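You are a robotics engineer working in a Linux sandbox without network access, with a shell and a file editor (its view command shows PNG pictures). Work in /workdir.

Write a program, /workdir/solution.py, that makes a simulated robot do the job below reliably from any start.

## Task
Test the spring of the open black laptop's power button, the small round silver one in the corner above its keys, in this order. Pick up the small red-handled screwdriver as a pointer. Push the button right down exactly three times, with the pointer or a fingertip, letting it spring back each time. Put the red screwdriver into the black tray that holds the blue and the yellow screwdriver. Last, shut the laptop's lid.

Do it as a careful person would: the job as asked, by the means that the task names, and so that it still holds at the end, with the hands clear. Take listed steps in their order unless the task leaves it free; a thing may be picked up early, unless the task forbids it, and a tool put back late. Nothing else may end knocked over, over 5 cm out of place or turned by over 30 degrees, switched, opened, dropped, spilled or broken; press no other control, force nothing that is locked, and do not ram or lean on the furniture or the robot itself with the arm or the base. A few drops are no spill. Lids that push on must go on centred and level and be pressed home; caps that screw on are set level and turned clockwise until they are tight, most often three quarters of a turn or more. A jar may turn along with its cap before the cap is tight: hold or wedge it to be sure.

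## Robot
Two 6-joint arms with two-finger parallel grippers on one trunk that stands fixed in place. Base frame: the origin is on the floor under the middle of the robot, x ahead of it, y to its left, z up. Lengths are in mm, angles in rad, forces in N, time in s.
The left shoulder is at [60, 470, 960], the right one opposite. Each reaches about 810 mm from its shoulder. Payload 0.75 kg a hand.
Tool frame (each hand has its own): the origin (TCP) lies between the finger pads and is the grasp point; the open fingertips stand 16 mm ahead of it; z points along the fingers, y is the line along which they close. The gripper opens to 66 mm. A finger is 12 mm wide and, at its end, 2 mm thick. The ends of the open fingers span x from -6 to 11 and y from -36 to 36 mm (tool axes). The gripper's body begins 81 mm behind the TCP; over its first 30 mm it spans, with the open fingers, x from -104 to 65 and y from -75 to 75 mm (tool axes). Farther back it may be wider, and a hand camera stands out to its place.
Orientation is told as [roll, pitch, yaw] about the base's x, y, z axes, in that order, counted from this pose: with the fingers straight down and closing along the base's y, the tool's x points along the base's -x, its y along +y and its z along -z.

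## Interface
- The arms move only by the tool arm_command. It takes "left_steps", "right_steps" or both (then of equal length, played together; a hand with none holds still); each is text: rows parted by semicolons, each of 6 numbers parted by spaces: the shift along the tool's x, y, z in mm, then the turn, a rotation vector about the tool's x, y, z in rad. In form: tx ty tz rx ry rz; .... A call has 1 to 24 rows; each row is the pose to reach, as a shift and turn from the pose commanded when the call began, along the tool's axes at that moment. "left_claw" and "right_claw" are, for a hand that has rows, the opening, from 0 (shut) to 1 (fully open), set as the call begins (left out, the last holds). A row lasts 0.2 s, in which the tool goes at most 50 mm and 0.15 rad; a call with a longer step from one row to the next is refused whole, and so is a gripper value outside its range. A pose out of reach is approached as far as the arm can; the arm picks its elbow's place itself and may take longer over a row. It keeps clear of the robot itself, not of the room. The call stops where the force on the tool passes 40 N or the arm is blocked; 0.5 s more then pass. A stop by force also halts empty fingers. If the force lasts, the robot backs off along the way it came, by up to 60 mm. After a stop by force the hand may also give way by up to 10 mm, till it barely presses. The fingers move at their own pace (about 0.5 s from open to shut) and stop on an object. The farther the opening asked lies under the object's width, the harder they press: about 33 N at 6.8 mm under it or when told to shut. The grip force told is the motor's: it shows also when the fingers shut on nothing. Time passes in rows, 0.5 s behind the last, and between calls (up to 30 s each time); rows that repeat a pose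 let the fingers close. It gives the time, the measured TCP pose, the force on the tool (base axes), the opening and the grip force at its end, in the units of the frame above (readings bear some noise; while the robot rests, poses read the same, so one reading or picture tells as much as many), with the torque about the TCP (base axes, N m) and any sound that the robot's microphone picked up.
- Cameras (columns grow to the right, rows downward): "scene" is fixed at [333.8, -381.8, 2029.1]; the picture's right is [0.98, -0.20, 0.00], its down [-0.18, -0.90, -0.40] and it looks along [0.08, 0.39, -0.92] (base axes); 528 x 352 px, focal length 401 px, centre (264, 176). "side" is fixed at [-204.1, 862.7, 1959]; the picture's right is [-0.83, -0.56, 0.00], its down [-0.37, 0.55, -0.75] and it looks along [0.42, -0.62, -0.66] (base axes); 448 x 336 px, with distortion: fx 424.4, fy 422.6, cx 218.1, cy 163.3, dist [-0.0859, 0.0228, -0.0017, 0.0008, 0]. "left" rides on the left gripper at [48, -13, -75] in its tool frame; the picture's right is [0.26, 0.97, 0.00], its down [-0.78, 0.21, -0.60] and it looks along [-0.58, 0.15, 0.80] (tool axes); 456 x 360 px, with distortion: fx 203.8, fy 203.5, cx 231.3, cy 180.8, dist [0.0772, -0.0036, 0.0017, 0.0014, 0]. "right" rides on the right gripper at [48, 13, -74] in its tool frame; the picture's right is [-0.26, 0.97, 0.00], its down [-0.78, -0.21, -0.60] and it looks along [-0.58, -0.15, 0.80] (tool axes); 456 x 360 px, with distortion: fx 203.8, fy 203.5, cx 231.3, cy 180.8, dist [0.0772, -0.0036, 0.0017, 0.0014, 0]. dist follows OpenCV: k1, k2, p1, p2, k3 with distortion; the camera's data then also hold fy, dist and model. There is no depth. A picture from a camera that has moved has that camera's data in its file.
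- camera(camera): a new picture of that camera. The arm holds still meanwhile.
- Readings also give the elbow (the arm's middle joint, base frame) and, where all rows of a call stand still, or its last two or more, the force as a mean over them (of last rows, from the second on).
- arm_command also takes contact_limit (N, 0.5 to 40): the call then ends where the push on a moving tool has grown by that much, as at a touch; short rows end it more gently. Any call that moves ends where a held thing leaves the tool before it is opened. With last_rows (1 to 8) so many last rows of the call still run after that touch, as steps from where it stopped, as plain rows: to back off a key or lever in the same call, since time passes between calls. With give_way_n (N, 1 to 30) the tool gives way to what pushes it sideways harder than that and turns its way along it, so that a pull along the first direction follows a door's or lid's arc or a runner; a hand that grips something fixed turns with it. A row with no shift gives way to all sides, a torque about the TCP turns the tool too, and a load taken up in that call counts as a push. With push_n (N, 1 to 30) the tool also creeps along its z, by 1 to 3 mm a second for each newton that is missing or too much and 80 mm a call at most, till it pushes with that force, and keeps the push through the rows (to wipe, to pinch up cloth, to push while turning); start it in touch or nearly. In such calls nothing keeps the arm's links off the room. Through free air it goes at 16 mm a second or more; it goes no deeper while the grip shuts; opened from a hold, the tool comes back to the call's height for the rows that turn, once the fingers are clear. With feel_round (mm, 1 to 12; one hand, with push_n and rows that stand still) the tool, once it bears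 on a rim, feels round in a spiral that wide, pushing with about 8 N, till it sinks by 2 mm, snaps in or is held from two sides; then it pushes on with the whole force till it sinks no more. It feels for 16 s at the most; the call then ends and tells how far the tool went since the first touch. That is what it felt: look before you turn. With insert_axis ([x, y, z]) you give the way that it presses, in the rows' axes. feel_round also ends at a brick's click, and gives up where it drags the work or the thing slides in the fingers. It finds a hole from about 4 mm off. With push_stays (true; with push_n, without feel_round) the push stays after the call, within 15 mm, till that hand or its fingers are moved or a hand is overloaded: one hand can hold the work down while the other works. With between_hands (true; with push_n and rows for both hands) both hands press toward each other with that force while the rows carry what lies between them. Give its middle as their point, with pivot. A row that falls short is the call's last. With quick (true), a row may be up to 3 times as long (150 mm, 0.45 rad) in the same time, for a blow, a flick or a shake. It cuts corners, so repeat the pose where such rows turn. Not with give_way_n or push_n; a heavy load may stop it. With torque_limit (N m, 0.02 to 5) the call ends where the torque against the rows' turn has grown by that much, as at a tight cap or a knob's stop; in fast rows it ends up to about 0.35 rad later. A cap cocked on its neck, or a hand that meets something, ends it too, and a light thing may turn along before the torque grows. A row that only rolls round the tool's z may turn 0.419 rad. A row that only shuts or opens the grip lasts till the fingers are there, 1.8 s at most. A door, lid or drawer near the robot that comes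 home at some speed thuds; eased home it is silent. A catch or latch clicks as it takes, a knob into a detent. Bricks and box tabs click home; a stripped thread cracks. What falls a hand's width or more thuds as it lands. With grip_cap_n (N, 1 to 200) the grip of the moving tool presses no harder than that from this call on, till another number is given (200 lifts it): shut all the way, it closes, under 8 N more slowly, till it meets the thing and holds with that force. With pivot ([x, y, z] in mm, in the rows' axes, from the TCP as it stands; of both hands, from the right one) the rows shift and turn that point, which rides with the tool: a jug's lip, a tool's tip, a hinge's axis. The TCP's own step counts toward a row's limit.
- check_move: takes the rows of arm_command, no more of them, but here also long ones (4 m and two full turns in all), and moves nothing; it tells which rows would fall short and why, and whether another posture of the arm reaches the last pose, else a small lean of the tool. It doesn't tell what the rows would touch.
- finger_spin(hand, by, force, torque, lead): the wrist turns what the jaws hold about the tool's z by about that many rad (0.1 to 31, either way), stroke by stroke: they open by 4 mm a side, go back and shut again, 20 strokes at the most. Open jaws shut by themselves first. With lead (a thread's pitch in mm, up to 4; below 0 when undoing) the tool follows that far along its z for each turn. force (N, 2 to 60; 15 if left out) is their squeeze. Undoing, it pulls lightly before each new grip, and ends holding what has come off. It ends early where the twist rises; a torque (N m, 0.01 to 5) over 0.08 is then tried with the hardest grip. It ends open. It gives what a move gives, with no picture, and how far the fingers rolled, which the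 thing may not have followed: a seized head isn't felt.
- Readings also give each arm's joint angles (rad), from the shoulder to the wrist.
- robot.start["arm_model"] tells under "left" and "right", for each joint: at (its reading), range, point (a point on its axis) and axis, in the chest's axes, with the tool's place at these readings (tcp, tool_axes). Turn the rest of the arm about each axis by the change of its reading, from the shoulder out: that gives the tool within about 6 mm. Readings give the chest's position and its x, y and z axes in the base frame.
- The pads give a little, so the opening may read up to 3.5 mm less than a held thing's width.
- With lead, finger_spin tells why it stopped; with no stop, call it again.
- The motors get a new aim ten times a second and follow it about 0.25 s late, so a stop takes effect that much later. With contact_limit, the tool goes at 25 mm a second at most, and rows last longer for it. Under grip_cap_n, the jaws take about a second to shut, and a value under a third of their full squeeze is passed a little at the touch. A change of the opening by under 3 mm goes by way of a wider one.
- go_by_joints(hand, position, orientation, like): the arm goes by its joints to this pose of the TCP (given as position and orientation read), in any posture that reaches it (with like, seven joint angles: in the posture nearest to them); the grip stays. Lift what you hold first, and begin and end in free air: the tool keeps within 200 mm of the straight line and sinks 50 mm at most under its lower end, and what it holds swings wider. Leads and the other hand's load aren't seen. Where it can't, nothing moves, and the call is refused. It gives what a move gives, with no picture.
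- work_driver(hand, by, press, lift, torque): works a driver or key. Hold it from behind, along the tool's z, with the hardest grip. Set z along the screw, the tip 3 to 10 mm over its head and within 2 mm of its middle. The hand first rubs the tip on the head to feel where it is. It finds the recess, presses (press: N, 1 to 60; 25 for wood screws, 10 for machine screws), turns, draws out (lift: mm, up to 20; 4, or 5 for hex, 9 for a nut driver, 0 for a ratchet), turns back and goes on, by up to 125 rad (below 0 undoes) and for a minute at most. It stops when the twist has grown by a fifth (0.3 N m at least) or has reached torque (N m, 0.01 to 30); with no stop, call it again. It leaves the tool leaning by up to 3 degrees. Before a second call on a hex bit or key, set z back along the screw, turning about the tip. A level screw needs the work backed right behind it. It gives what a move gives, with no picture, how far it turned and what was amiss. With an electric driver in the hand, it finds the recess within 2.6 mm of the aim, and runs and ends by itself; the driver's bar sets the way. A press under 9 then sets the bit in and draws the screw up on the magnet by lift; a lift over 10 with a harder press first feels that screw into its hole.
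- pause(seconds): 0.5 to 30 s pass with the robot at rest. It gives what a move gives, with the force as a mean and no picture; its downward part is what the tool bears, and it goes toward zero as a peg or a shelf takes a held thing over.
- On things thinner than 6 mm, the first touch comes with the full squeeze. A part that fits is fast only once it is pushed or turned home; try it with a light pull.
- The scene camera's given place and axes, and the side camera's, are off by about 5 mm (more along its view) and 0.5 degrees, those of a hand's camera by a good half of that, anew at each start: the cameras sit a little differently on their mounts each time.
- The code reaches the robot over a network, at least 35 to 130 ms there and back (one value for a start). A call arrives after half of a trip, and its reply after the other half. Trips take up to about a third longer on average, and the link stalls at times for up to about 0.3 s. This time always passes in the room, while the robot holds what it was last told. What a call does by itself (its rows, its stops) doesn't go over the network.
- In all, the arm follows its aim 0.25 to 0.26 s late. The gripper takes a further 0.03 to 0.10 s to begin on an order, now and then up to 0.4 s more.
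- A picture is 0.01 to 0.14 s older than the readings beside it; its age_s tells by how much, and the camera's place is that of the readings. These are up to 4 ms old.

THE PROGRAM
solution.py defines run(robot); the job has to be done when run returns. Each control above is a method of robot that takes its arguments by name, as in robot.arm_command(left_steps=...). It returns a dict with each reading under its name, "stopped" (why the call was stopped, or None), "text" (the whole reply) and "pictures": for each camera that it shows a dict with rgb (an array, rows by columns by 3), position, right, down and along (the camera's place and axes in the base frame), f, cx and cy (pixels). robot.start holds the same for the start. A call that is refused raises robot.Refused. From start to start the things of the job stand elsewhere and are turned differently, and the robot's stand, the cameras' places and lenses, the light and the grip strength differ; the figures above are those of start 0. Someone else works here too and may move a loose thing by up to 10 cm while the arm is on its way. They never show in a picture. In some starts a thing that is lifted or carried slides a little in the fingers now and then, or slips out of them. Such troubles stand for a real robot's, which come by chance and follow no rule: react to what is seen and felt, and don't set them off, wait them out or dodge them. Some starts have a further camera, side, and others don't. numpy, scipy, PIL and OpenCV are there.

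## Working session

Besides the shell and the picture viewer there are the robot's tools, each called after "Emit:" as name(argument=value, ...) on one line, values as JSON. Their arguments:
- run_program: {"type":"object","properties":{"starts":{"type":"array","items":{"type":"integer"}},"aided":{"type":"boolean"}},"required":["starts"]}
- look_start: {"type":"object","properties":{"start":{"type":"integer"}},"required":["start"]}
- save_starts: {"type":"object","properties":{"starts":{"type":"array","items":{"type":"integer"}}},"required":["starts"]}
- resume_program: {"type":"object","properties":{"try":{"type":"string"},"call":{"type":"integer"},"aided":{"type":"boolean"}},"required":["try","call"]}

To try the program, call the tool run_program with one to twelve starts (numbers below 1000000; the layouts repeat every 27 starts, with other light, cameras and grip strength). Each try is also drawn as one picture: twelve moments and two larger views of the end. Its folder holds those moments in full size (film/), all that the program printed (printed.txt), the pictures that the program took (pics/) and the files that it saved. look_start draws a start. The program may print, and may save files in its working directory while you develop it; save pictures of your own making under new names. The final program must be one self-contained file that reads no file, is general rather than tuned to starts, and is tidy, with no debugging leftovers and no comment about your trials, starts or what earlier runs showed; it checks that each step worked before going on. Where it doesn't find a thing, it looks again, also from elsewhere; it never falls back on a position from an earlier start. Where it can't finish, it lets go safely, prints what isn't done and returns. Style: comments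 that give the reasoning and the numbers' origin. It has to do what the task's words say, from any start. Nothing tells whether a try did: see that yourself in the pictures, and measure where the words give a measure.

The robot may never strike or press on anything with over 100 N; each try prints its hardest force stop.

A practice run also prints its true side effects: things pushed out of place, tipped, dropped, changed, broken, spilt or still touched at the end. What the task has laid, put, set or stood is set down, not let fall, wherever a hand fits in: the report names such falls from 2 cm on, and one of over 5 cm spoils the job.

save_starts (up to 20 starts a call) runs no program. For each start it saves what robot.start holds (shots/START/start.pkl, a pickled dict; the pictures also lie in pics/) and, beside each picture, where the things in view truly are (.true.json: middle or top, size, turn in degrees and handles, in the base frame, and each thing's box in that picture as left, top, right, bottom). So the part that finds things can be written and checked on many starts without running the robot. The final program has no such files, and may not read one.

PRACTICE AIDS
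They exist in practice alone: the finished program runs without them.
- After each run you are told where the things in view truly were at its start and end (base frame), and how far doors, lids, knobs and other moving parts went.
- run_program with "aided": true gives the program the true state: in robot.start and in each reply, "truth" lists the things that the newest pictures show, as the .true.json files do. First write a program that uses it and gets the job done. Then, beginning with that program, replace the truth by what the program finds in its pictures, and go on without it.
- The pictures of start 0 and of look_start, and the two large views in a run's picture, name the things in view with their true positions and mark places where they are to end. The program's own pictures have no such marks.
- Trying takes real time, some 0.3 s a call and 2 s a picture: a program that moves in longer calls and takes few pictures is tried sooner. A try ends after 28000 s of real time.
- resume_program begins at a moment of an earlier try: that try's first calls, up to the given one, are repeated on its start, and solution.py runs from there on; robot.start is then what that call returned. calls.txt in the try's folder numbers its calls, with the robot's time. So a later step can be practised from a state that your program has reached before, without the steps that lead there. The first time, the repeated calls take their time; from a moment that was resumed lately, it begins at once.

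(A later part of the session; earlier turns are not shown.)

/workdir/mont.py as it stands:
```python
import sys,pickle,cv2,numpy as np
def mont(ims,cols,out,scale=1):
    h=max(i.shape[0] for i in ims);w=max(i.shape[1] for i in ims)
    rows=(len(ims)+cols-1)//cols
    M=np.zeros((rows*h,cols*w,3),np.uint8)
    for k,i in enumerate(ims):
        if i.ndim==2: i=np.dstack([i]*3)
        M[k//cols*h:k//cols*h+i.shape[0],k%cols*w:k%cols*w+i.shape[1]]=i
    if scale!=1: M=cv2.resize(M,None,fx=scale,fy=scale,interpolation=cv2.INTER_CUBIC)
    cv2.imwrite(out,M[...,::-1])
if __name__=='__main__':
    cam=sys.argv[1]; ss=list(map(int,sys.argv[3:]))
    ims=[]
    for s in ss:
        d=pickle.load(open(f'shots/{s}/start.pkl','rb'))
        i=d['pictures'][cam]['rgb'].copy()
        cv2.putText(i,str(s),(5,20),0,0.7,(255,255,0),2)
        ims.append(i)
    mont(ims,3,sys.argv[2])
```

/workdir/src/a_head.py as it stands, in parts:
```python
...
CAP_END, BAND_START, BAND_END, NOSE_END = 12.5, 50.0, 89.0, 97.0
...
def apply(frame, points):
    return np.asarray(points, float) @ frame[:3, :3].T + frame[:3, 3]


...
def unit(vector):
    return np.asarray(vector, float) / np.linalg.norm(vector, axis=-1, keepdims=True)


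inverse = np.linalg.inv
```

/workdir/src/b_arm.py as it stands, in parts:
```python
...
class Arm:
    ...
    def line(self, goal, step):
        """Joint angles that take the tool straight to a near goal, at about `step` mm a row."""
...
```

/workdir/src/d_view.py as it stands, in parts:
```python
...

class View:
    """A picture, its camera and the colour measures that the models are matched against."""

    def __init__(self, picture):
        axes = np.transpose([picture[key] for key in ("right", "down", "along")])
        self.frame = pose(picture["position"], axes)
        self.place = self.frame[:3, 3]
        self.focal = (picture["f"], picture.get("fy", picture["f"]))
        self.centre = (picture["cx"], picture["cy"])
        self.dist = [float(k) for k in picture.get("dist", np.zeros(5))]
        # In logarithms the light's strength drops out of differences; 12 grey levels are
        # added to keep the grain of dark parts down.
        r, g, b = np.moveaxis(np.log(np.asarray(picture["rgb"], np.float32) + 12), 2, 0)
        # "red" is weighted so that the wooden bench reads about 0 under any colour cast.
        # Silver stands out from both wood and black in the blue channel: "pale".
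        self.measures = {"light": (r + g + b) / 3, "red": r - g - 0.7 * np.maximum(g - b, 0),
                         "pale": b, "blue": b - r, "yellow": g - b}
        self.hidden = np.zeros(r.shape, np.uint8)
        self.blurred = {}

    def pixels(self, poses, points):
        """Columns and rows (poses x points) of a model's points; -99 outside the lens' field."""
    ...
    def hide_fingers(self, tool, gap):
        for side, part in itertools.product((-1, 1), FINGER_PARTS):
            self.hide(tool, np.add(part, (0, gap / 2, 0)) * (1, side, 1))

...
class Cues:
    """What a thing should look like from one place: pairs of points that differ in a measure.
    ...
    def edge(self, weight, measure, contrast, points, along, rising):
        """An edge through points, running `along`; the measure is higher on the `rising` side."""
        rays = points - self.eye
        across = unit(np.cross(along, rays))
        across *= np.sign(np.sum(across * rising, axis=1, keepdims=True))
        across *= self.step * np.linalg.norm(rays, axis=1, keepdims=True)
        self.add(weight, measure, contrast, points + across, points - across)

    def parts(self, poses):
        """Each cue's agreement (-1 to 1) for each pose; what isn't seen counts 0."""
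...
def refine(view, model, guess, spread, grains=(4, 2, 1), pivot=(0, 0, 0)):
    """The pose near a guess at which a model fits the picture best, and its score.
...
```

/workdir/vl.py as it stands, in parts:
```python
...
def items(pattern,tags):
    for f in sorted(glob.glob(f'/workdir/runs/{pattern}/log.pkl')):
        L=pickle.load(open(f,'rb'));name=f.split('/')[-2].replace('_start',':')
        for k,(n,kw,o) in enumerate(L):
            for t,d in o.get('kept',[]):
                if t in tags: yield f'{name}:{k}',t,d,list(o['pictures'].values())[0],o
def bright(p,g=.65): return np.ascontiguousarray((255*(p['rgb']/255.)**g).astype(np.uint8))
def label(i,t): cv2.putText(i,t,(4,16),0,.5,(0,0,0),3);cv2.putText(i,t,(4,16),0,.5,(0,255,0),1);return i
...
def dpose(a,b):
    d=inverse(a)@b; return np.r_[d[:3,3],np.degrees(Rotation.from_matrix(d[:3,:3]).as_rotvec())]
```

View /workdir/v/a.png

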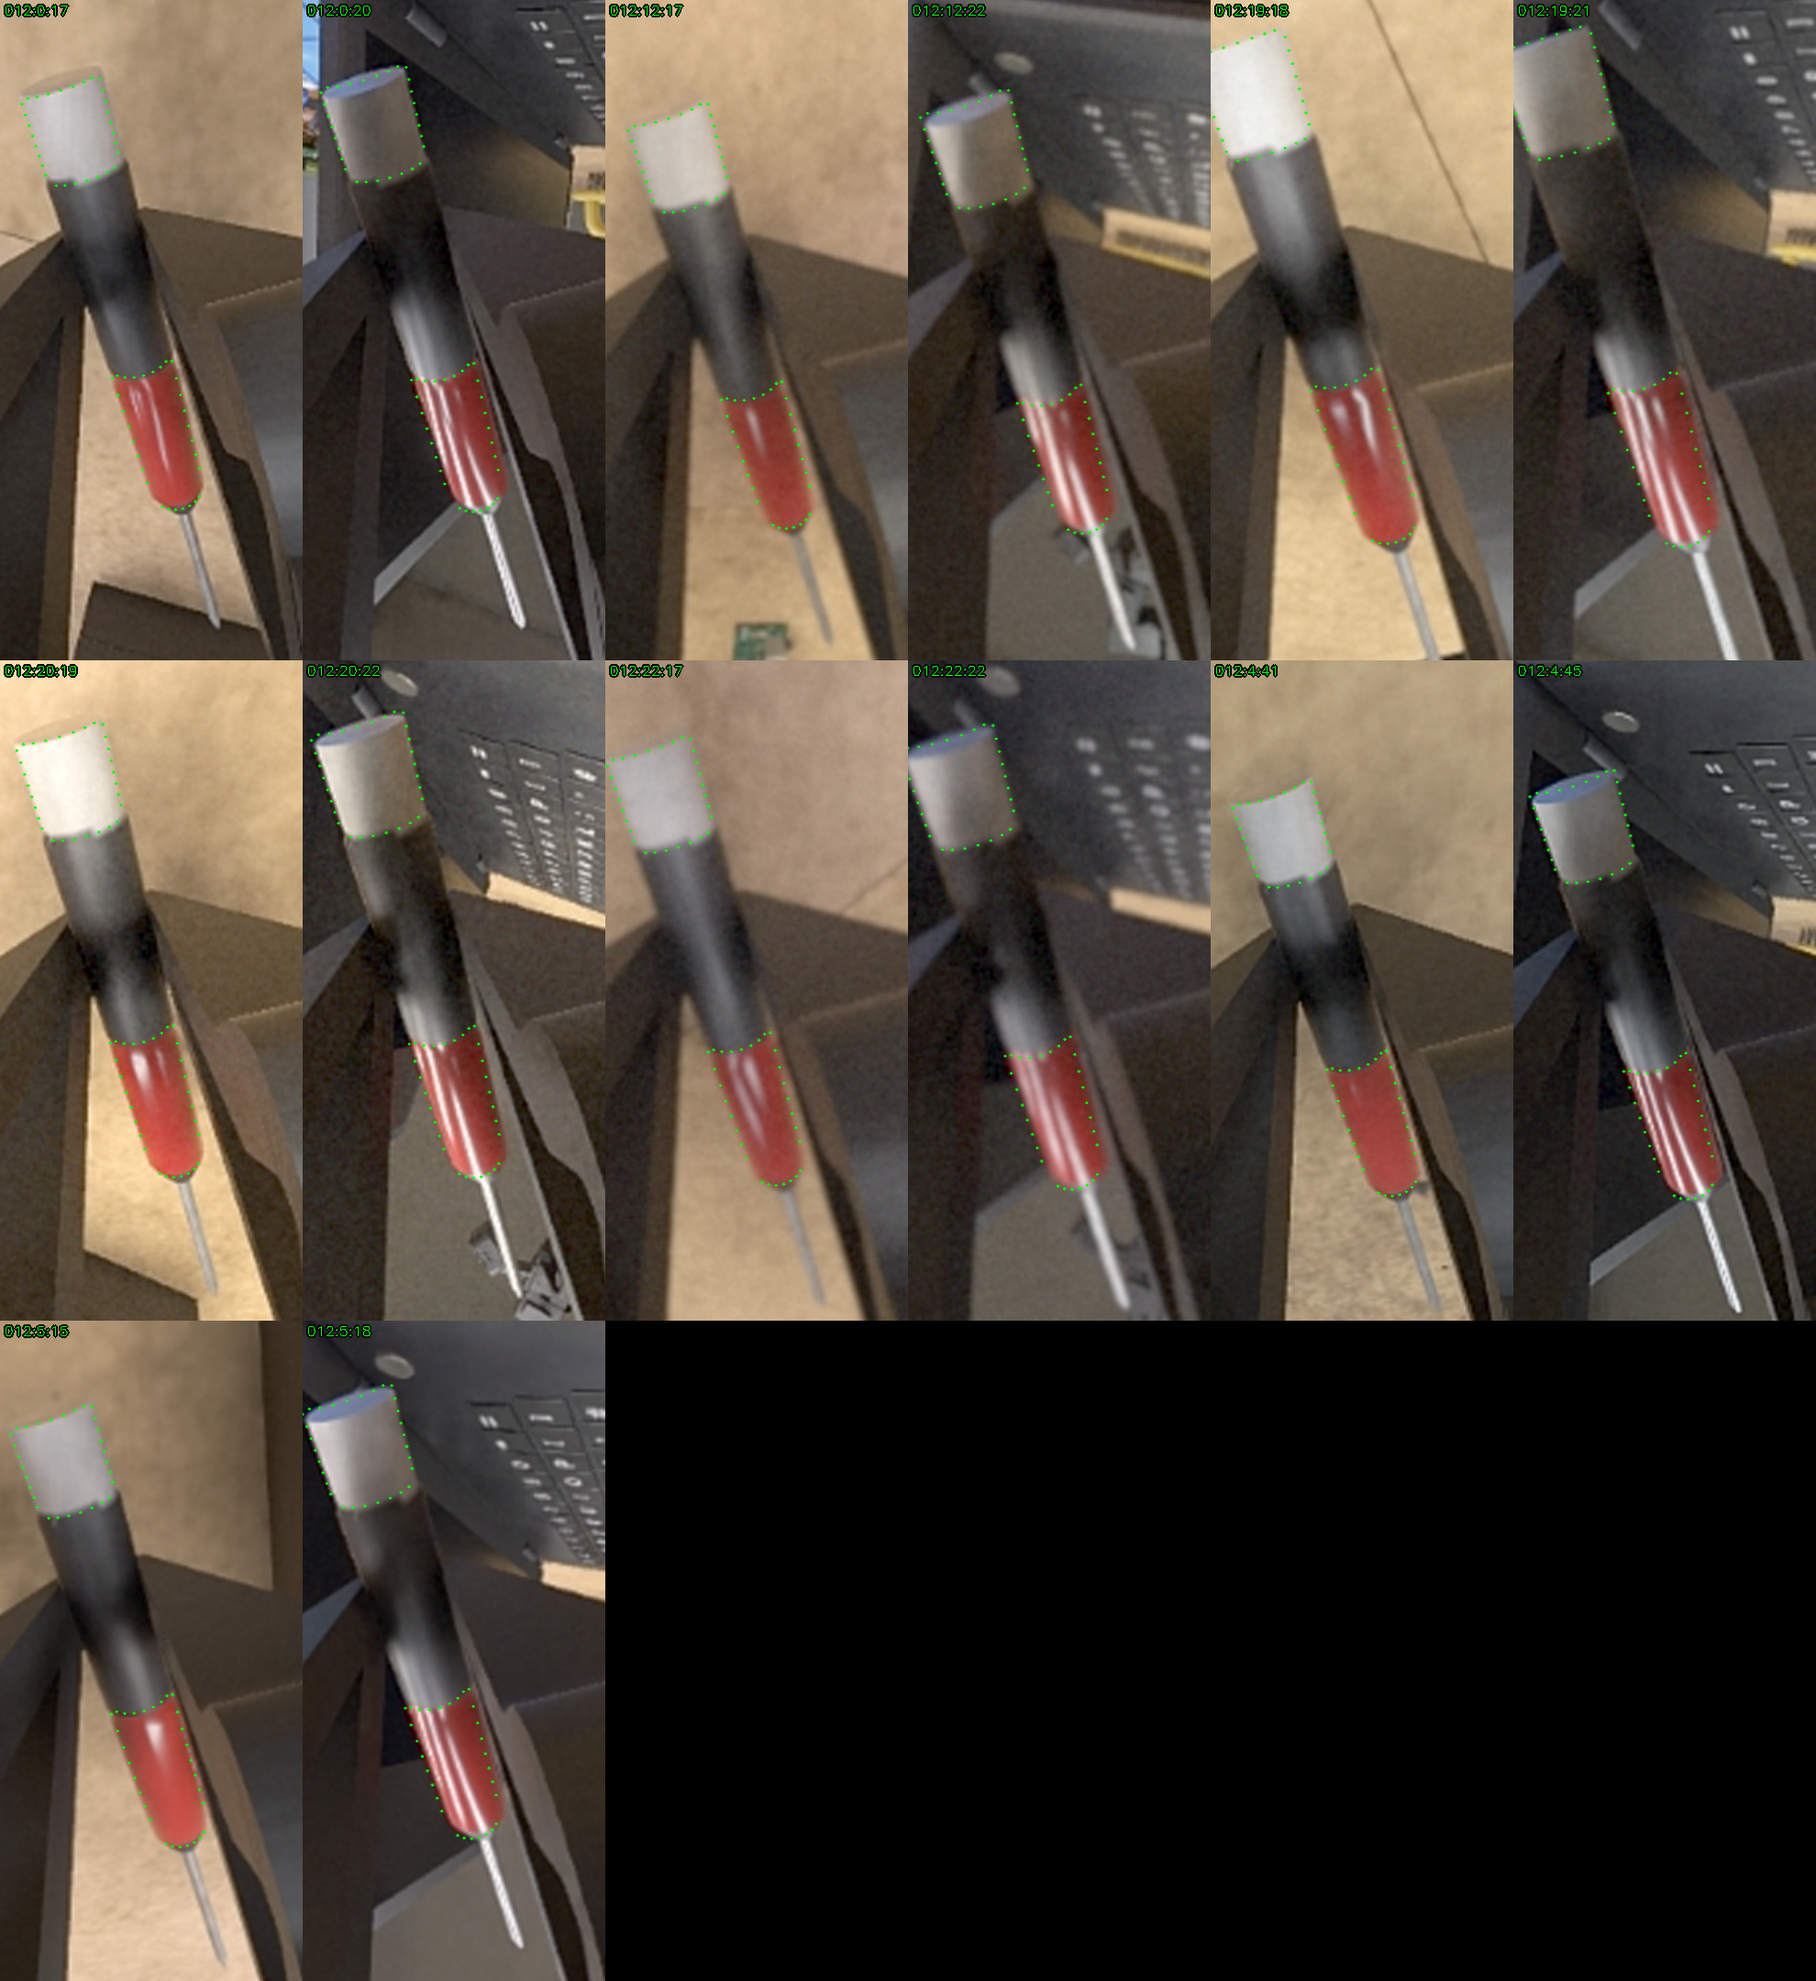

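```bash
cd /workdir && python - <<'E'
s=open('src/d_view.py').read()
a=s.index("        # In logarithms"); b=s.index("        self.hidden = np.zeros")
s=s[:a]+'''        r, g, b = np.moveaxis(255 * (np.asarray(picture["rgb"], np.float32) / 255)**GAMMA, 2, 0)
        # "red" is weighted so that the wooden bench reads about 0 under any colour cast.
        # Silver stands out from both wood and black in the blue channel: "pale".
        self.measures = {"light": (r + g + b) / 3, "red": r - g - 0.7 * np.maximum(g - b, 0),
                         "pale": b, "blue": b - r, "yellow": g - b}
'''+s[b:]
s=s.replace("class View:","GAMMA = 1\nclass View:")
open('src/d_view.py','w').write(s)
E
cat > src/d2_models.py <<'E'


# ----------------------------------------------------------------------------
# What the things look like
# ----------------------------------------------------------------------------
X_AXIS, Y_AXIS = np.eye(3)[:2]
P = dict(red=6.2, end=5.6, cap=6.0, black=6.0, a=12.5, b=50., c=89., tip=152., start=6.2)

def driver_model(cues, on_bench=True):
    facing = unit(cues.eye * (0, 1, 1))
    side = np.cross(X_AXIS, facing)

    def flanks(first, last, radius):
        outward = np.repeat([side, -side], 8, axis=0)
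        stations = np.tile(np.linspace(first, last, 8), 2)
        return np.outer(stations, X_AXIS) + radius * outward, outward

    def ring(station, radius):
        angles = np.linspace(-0.9, 0.9, 7)
        outward = np.outer(np.cos(angles), facing) + np.outer(np.sin(angles), side)
        return station * X_AXIS + radius * outward, np.cross(X_AXIS, outward)

    points, outward = flanks(BAND_START + 3, BAND_END - 5, P['red'])
    cues.edge(3, "red", 25, points, X_AXIS, -outward)
    cues.edge(1, "red", 25, *ring(P['b'], P['start']), X_AXIS)
    cues.edge(1, "red", 25, *ring(P['c'], P['end']), -X_AXIS)
    cues.edge(1, "light", 30, *ring(P['a'], P['cap']), -X_AXIS)
    points, outward = flanks(2, CAP_END - 1, P['cap'])
    cues.edge(1 if on_bench else 3, "pale", 20, points, X_AXIS, -outward)
    if on_bench:
        points, outward = flanks(CAP_END + 3, BAND_START - 3, P['black'])
        cues.edge(2, "light", 30, points, X_AXIS, outward)


def held_model(cues):
    driver_model(cues, on_bench=False)
E
cat > t1.py <<'E'
from vl import *
import vl
D=list(items('012*',['held','laptop','tray']))
for G in (1,1.5,2.2):
  vl.GAMMA=G;out={}
  for name,t,d,p,o in D:
    v=View(p);g=d['tool']@d['held']
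    f,s=refine(v,held_model,g,(6,2,3,0.01,5,2),pivot=(35,0,0))
    h=inverse(d['tool'])@f
    out.setdefault(name.split(':')[1],[]).append((h[2,3],h[2,0]*57,h[0,3]))
  print(G)
  for k,x in out.items(): x=np.array(x);print(k,x[:,0].round(1),x[:,1].round(1),x[:,2].round(1))
E
python t1.py
```

```text
1
0 [16.2 12.1 12.2 12.5 13.5 15.8 14.4 10.6] [-1.4  0.8  0.8  0.5  0.1 -0.9 -0.1  6.4] [33.4 35.6 35.8 35.5 35.4 35.  35.5 35.3]
12 [11.4  7.   7.1  7.7  8.6 10.6 11.1  9.7] [-0.7  0.9  0.8  0.6  0.  -0.6 -0.7  0. ] [32.4 33.4 33.5 33.5 32.8 32.8 32.7 33.5]
19 [7.6 5.  4.8 5.2 6.2 4.9 5.5 6. ] [-5.  -4.3 -4.3 -4.4 -5.1 -0.4 -0.9 -1.1] [40.8 42.5 42.4 42.8 42.1 41.2 41.3 40.8]
20 [8.2 7.4 7.3 8.4 8.9 8.7 8.3 9.4] [0.7 1.5 1.5 0.8 0.7 0.6 0.6 0.3] [38.3 38.9 39.1 38.7 38.5 36.1 36.5 36. ]
22 [10.   6.   6.7  6.9  8.   8.6  8.9  9.2] [-0.9  0.9  0.5  0.5 -0.  -0.1 -0.3 -0.5] [36.4 37.7 37.1 36.8 36.3 36.1 36.2 36.3]
4 [9.9 9.2 8.6 8.9 9.4 6.7 8.  8.2] [-0.2  0.1  0.4  0.3  0.1  3.8  5.3  5.1] [30.2 31.  31.6 31.5 31.2 30.2 29.7 29.4]
5 [10.6  6.7  7.3  8.   8.3  7.6  7.5  8.1] [-1.1  2.   1.8  1.6  1.4  4.2  5.8  5.6] [35.3 37.  37.  36.8 36.7 38.  37.2 37.5]
1.5
0 [16.1 12.2 12.4 13.  13.5 15.3 14.4 10.8] [-1.3  0.8  0.7  0.3  0.1 -0.7 -0.1  6.4] [33.4 35.7 35.8 35.4 35.3 35.2 35.5 35.3]
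12 [10.9  7.3  7.9  8.1  8.5 10.6 10.8  9.8] [-0.5  0.7  0.3  0.3 -0.  -0.6 -0.6 -0. ] [32.7 33.3 33.3 33.5 32.8 32.9 32.8 33.5]
19 [7.1 5.4 5.1 5.5 6.4 4.7 5.4 5.7] [-4.9 -4.5 -4.4 -4.6 -5.1 -0.3 -0.9 -0.9] [41.  42.4 42.4 42.7 42.  41.3 41.4 40.9]
20 [8.1 7.5 7.4 8.5 8.4 8.4 8.  9.6] [0.7 1.4 1.4 0.7 0.8 0.7 0.8 0.1] [38.4 39.  39.1 38.7 38.7 36.2 36.6 36. ]
22 [9.8 6.8 7.5 7.5 8.4 8.6 8.8 9.1] [-0.9  0.4  0.1  0.1 -0.2 -0.3 -0.3 -0.5] [36.5 37.4 36.9 36.6 36.3 36.2 36.3 36.3]
4 [9.8 8.7 8.8 8.5 9.2 6.5 7.9 8.1] [-0.2  0.3  0.3  0.5  0.3  3.9  5.3  5.2] [30.3 31.4 31.6 31.9 31.3 30.3 29.7 29.5]
5 [10.3  6.8  7.6  7.7  8.3  7.1  7.3  8.3] [-1.   2.   1.7  1.6  1.4  4.3  5.9  5.5] [35.5 37.1 36.9 37.  36.8 38.2 37.3 37.5]
2.2
0 [17.1 11.9 12.8 13.4 14.4 16.  14.  10.9] [-1.6  0.6  0.4  0.1 -0.1 -1.   0.1  6.5] [33.1 36.3 35.8 35.3 34.9 35.1 35.7 35.3]
12 [11.   7.8  8.3  8.5  8.7  9.7 10.9 10. ] [-0.6  0.4  0.1  0.  -0.1 -0.3 -0.5 -0.1] [32.8 33.3 33.2 33.5 32.7 33.3 32.8 33.5]
19 [6.6 5.4 5.3 5.9 6.5 4.5 5.  5.9] [-4.7 -4.5 -4.5 -4.8 -5.2 -0.3 -0.5 -1. ] [41.2 42.5 42.4 42.7 42.  41.5 41.6 41. ]
20 [8.7 7.5 7.7 8.4 8.3 8.3 7.9 9.6] [0.5 1.3 1.2 0.6 0.9 0.7 0.8 0.1] [38.2 39.2 39.1 38.9 38.8 36.3 36.7 36. ]
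22 [9.7 7.3 8.7 8.3 8.4 8.4 8.9 9.2] [-0.9  0.2 -0.5 -0.4 -0.1 -0.2 -0.3 -0.5] [36.7 37.4 36.6 36.5 36.3 36.3 36.3 36.4]
4 [9.7 9.  8.5 8.3 8.9 5.9 7.8 8.3] [-0.1  0.2  0.4  0.6  0.5  4.3  5.4  5.2] [30.3 31.4 31.9 32.  31.4 30.4 29.8 29.4]
5 [11.5  7.4  7.9  8.   8.2  6.9  7.5  8.6] [-1.3  1.7  1.6  1.5  1.4  4.4  5.8  5.4] [35.1 36.9 36.8 37.  36.9 38.2 37.3 37.4]
```

```bash
cd /workdir && cat > t2.py <<'E'
from vl import *
ims=[]
for name,t,d,p,o in items('01[2]*',['driver']):
    v=View(p);v.hide_fingers(d['tool'],d['gap']);g=d['guess']
    dist=np.linalg.norm(g[:3,3]-v.place);sg=6+.07*dist
    f,s=refine(v,driver_model,g,(sg,sg,5,0.01,3.5,3.5),pivot=(50,0,0))
    print(name,'%.0f %.2f'%(dist,s),dpose(g,f),Cues(v,driver_model,f,1).parts(f[None])[:,0])
    if dist<115 and len(ims)<12:
        eye=apply(inverse(f),v.place);facing=unit(eye*(0,1,1));side=np.cross(X_AXIS,facing)
        xs,ys=np.meshgrid(np.arange(-10,165,.1),np.arange(-8,8,.1))
        pts=xs.reshape(-1,1)*X_AXIS+ys.reshape(-1,1)*side
        u,w=v.pixels(f[None],pts)
        im=cv2.remap(bright(p,.8),u.reshape(xs.shape),w.reshape(xs.shape),cv2.INTER_CUBIC)
        for x in range(0,160,10): cv2.line(im,(100+x*10,0),(100+x*10,10),(0,255,0),1)
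        for y in (20,140): im[y,::8]=(0,255,0)
        ims.append(label(im,name))
mont(ims,1,'v/a.png')
E
python t2.py
```

```text
012:0:4 190 0.66 [-8.91 -5.8   3.38  0.    3.93  3.22] [0.65 0.66 0.67 0.76 0.74 0.57]
012:0:6 119 0.61 [-3.34 -3.7   5.72 -0.    6.24  3.06] [0.59 0.61 0.66 0.7  0.68 0.51]
012:0:8 103 0.59 [-1.85 -3.38  5.33  0.    6.25  3.24] [0.56 0.58 0.66 0.65 0.65 0.51]
012:12:3 185 0.62 [ 0.5  -3.03  0.71  0.    0.86 -1.2 ] [0.61 0.61 0.63 0.73 0.71 0.55]
012:12:5 113 0.55 [ 0.34 -0.63  1.51  0.    1.16 -1.31] [0.53 0.53 0.61 0.68 0.66 0.45]
012:12:7 98 0.52 [ 0.3  -0.17  1.36  0.    1.11 -1.36] [0.48 0.52 0.59 0.64 0.64 0.42]
012:19:5 187 0.67 [-3.53  7.16  6.05  0.    0.98  1.84] [0.61 0.71 0.71 0.79 0.8  0.6 ]
012:19:7 117 0.64 [-3.38  1.76  8.12 -0.    1.    3.07] [0.62 0.6  0.69 0.73 0.76 0.54]
012:19:9 99 0.61 [-3.67  0.41  8.44 -0.    0.85  3.25] [0.57 0.53 0.71 0.71 0.76 0.55]
012:20:5 183 0.70 [-3.26  1.39  3.29  0.    1.56 -1.72] [0.7  0.7  0.74 0.78 0.78 0.59]
012:20:7 114 0.65 [-2.96  1.96  3.51 -0.    1.73 -1.8 ] [0.65 0.63 0.74 0.72 0.74 0.53]
012:20:9 96 0.62 [-2.88  2.42  3.04  0.    1.35 -1.7 ] [0.6  0.57 0.75 0.69 0.74 0.51]
012:22:4 184 0.63 [-2.54 -1.72  2.43  0.    0.61 -2.38] [0.62 0.6  0.63 0.73 0.73 0.55]
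012:22:6 114 0.57 [-2.47 -0.38  2.35  0.    0.16 -2.34] [0.55 0.55 0.61 0.66 0.66 0.48]
012:22:8 97 0.52 [-2.85  0.03  3.11  0.    0.72 -2.52] [0.49 0.5  0.59 0.61 0.62 0.44]
012:26:4 185 0.69 [ 2.05  7.9   1.18 -0.    0.62 -6.21] [0.69 0.68 0.7  0.77 0.74 0.64]
012:26:6 116 0.64 [ 0.05  6.22  1.77  0.    0.98 -6.46] [0.63 0.62 0.69 0.69 0.67 0.59]
012:26:8 99 0.62 [-0.28  5.48  1.2  -0.    0.63 -6.44] [0.6  0.6  0.7  0.65 0.62 0.59]
012:4:4 189 0.71 [-0.96 -1.8   1.41  0.    0.9   1.15] [0.71 0.73 0.78 0.78 0.75 0.59]
012:4:6 125 0.59 [-0.94 -1.36  2.21 -0.    3.38  1.95] [0.64 0.68 0.34 0.69 0.63 0.53]
012:4:8 115 0.57 [-0.77 -1.    1.99  0.    2.96  1.95] [0.66 0.71 0.2  0.64 0.55 0.55]
012:4:29 186 0.65 [ 0.19 -1.52  2.71  0.    1.48  0.76] [0.65 0.64 0.67 0.76 0.76 0.54]
012:4:31 116 0.61 [ 0.17 -0.3   3.27 -0.    1.94  1.39] [0.61 0.62 0.66 0.68 0.7  0.49]
012:4:33 98 0.57 [ 0.08 -0.04  3.34  0.    1.99  1.34] [0.56 0.55 0.66 0.64 0.66 0.47]
012:5:3 186 0.69 [-3.24  2.03  5.9   0.    1.01 -1.22] [0.7  0.67 0.75 0.77 0.77 0.59]
012:5:5 118 0.60 [-3.39  0.81  6.99 -0.    1.52 -1.34] [0.6  0.6  0.7  0.67 0.67 0.5 ]
012:5:7 99 0.57 [-3.46  0.92  6.43  0.    0.92 -1.44] [0.56 0.57 0.71 0.62 0.62 0.47]
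```

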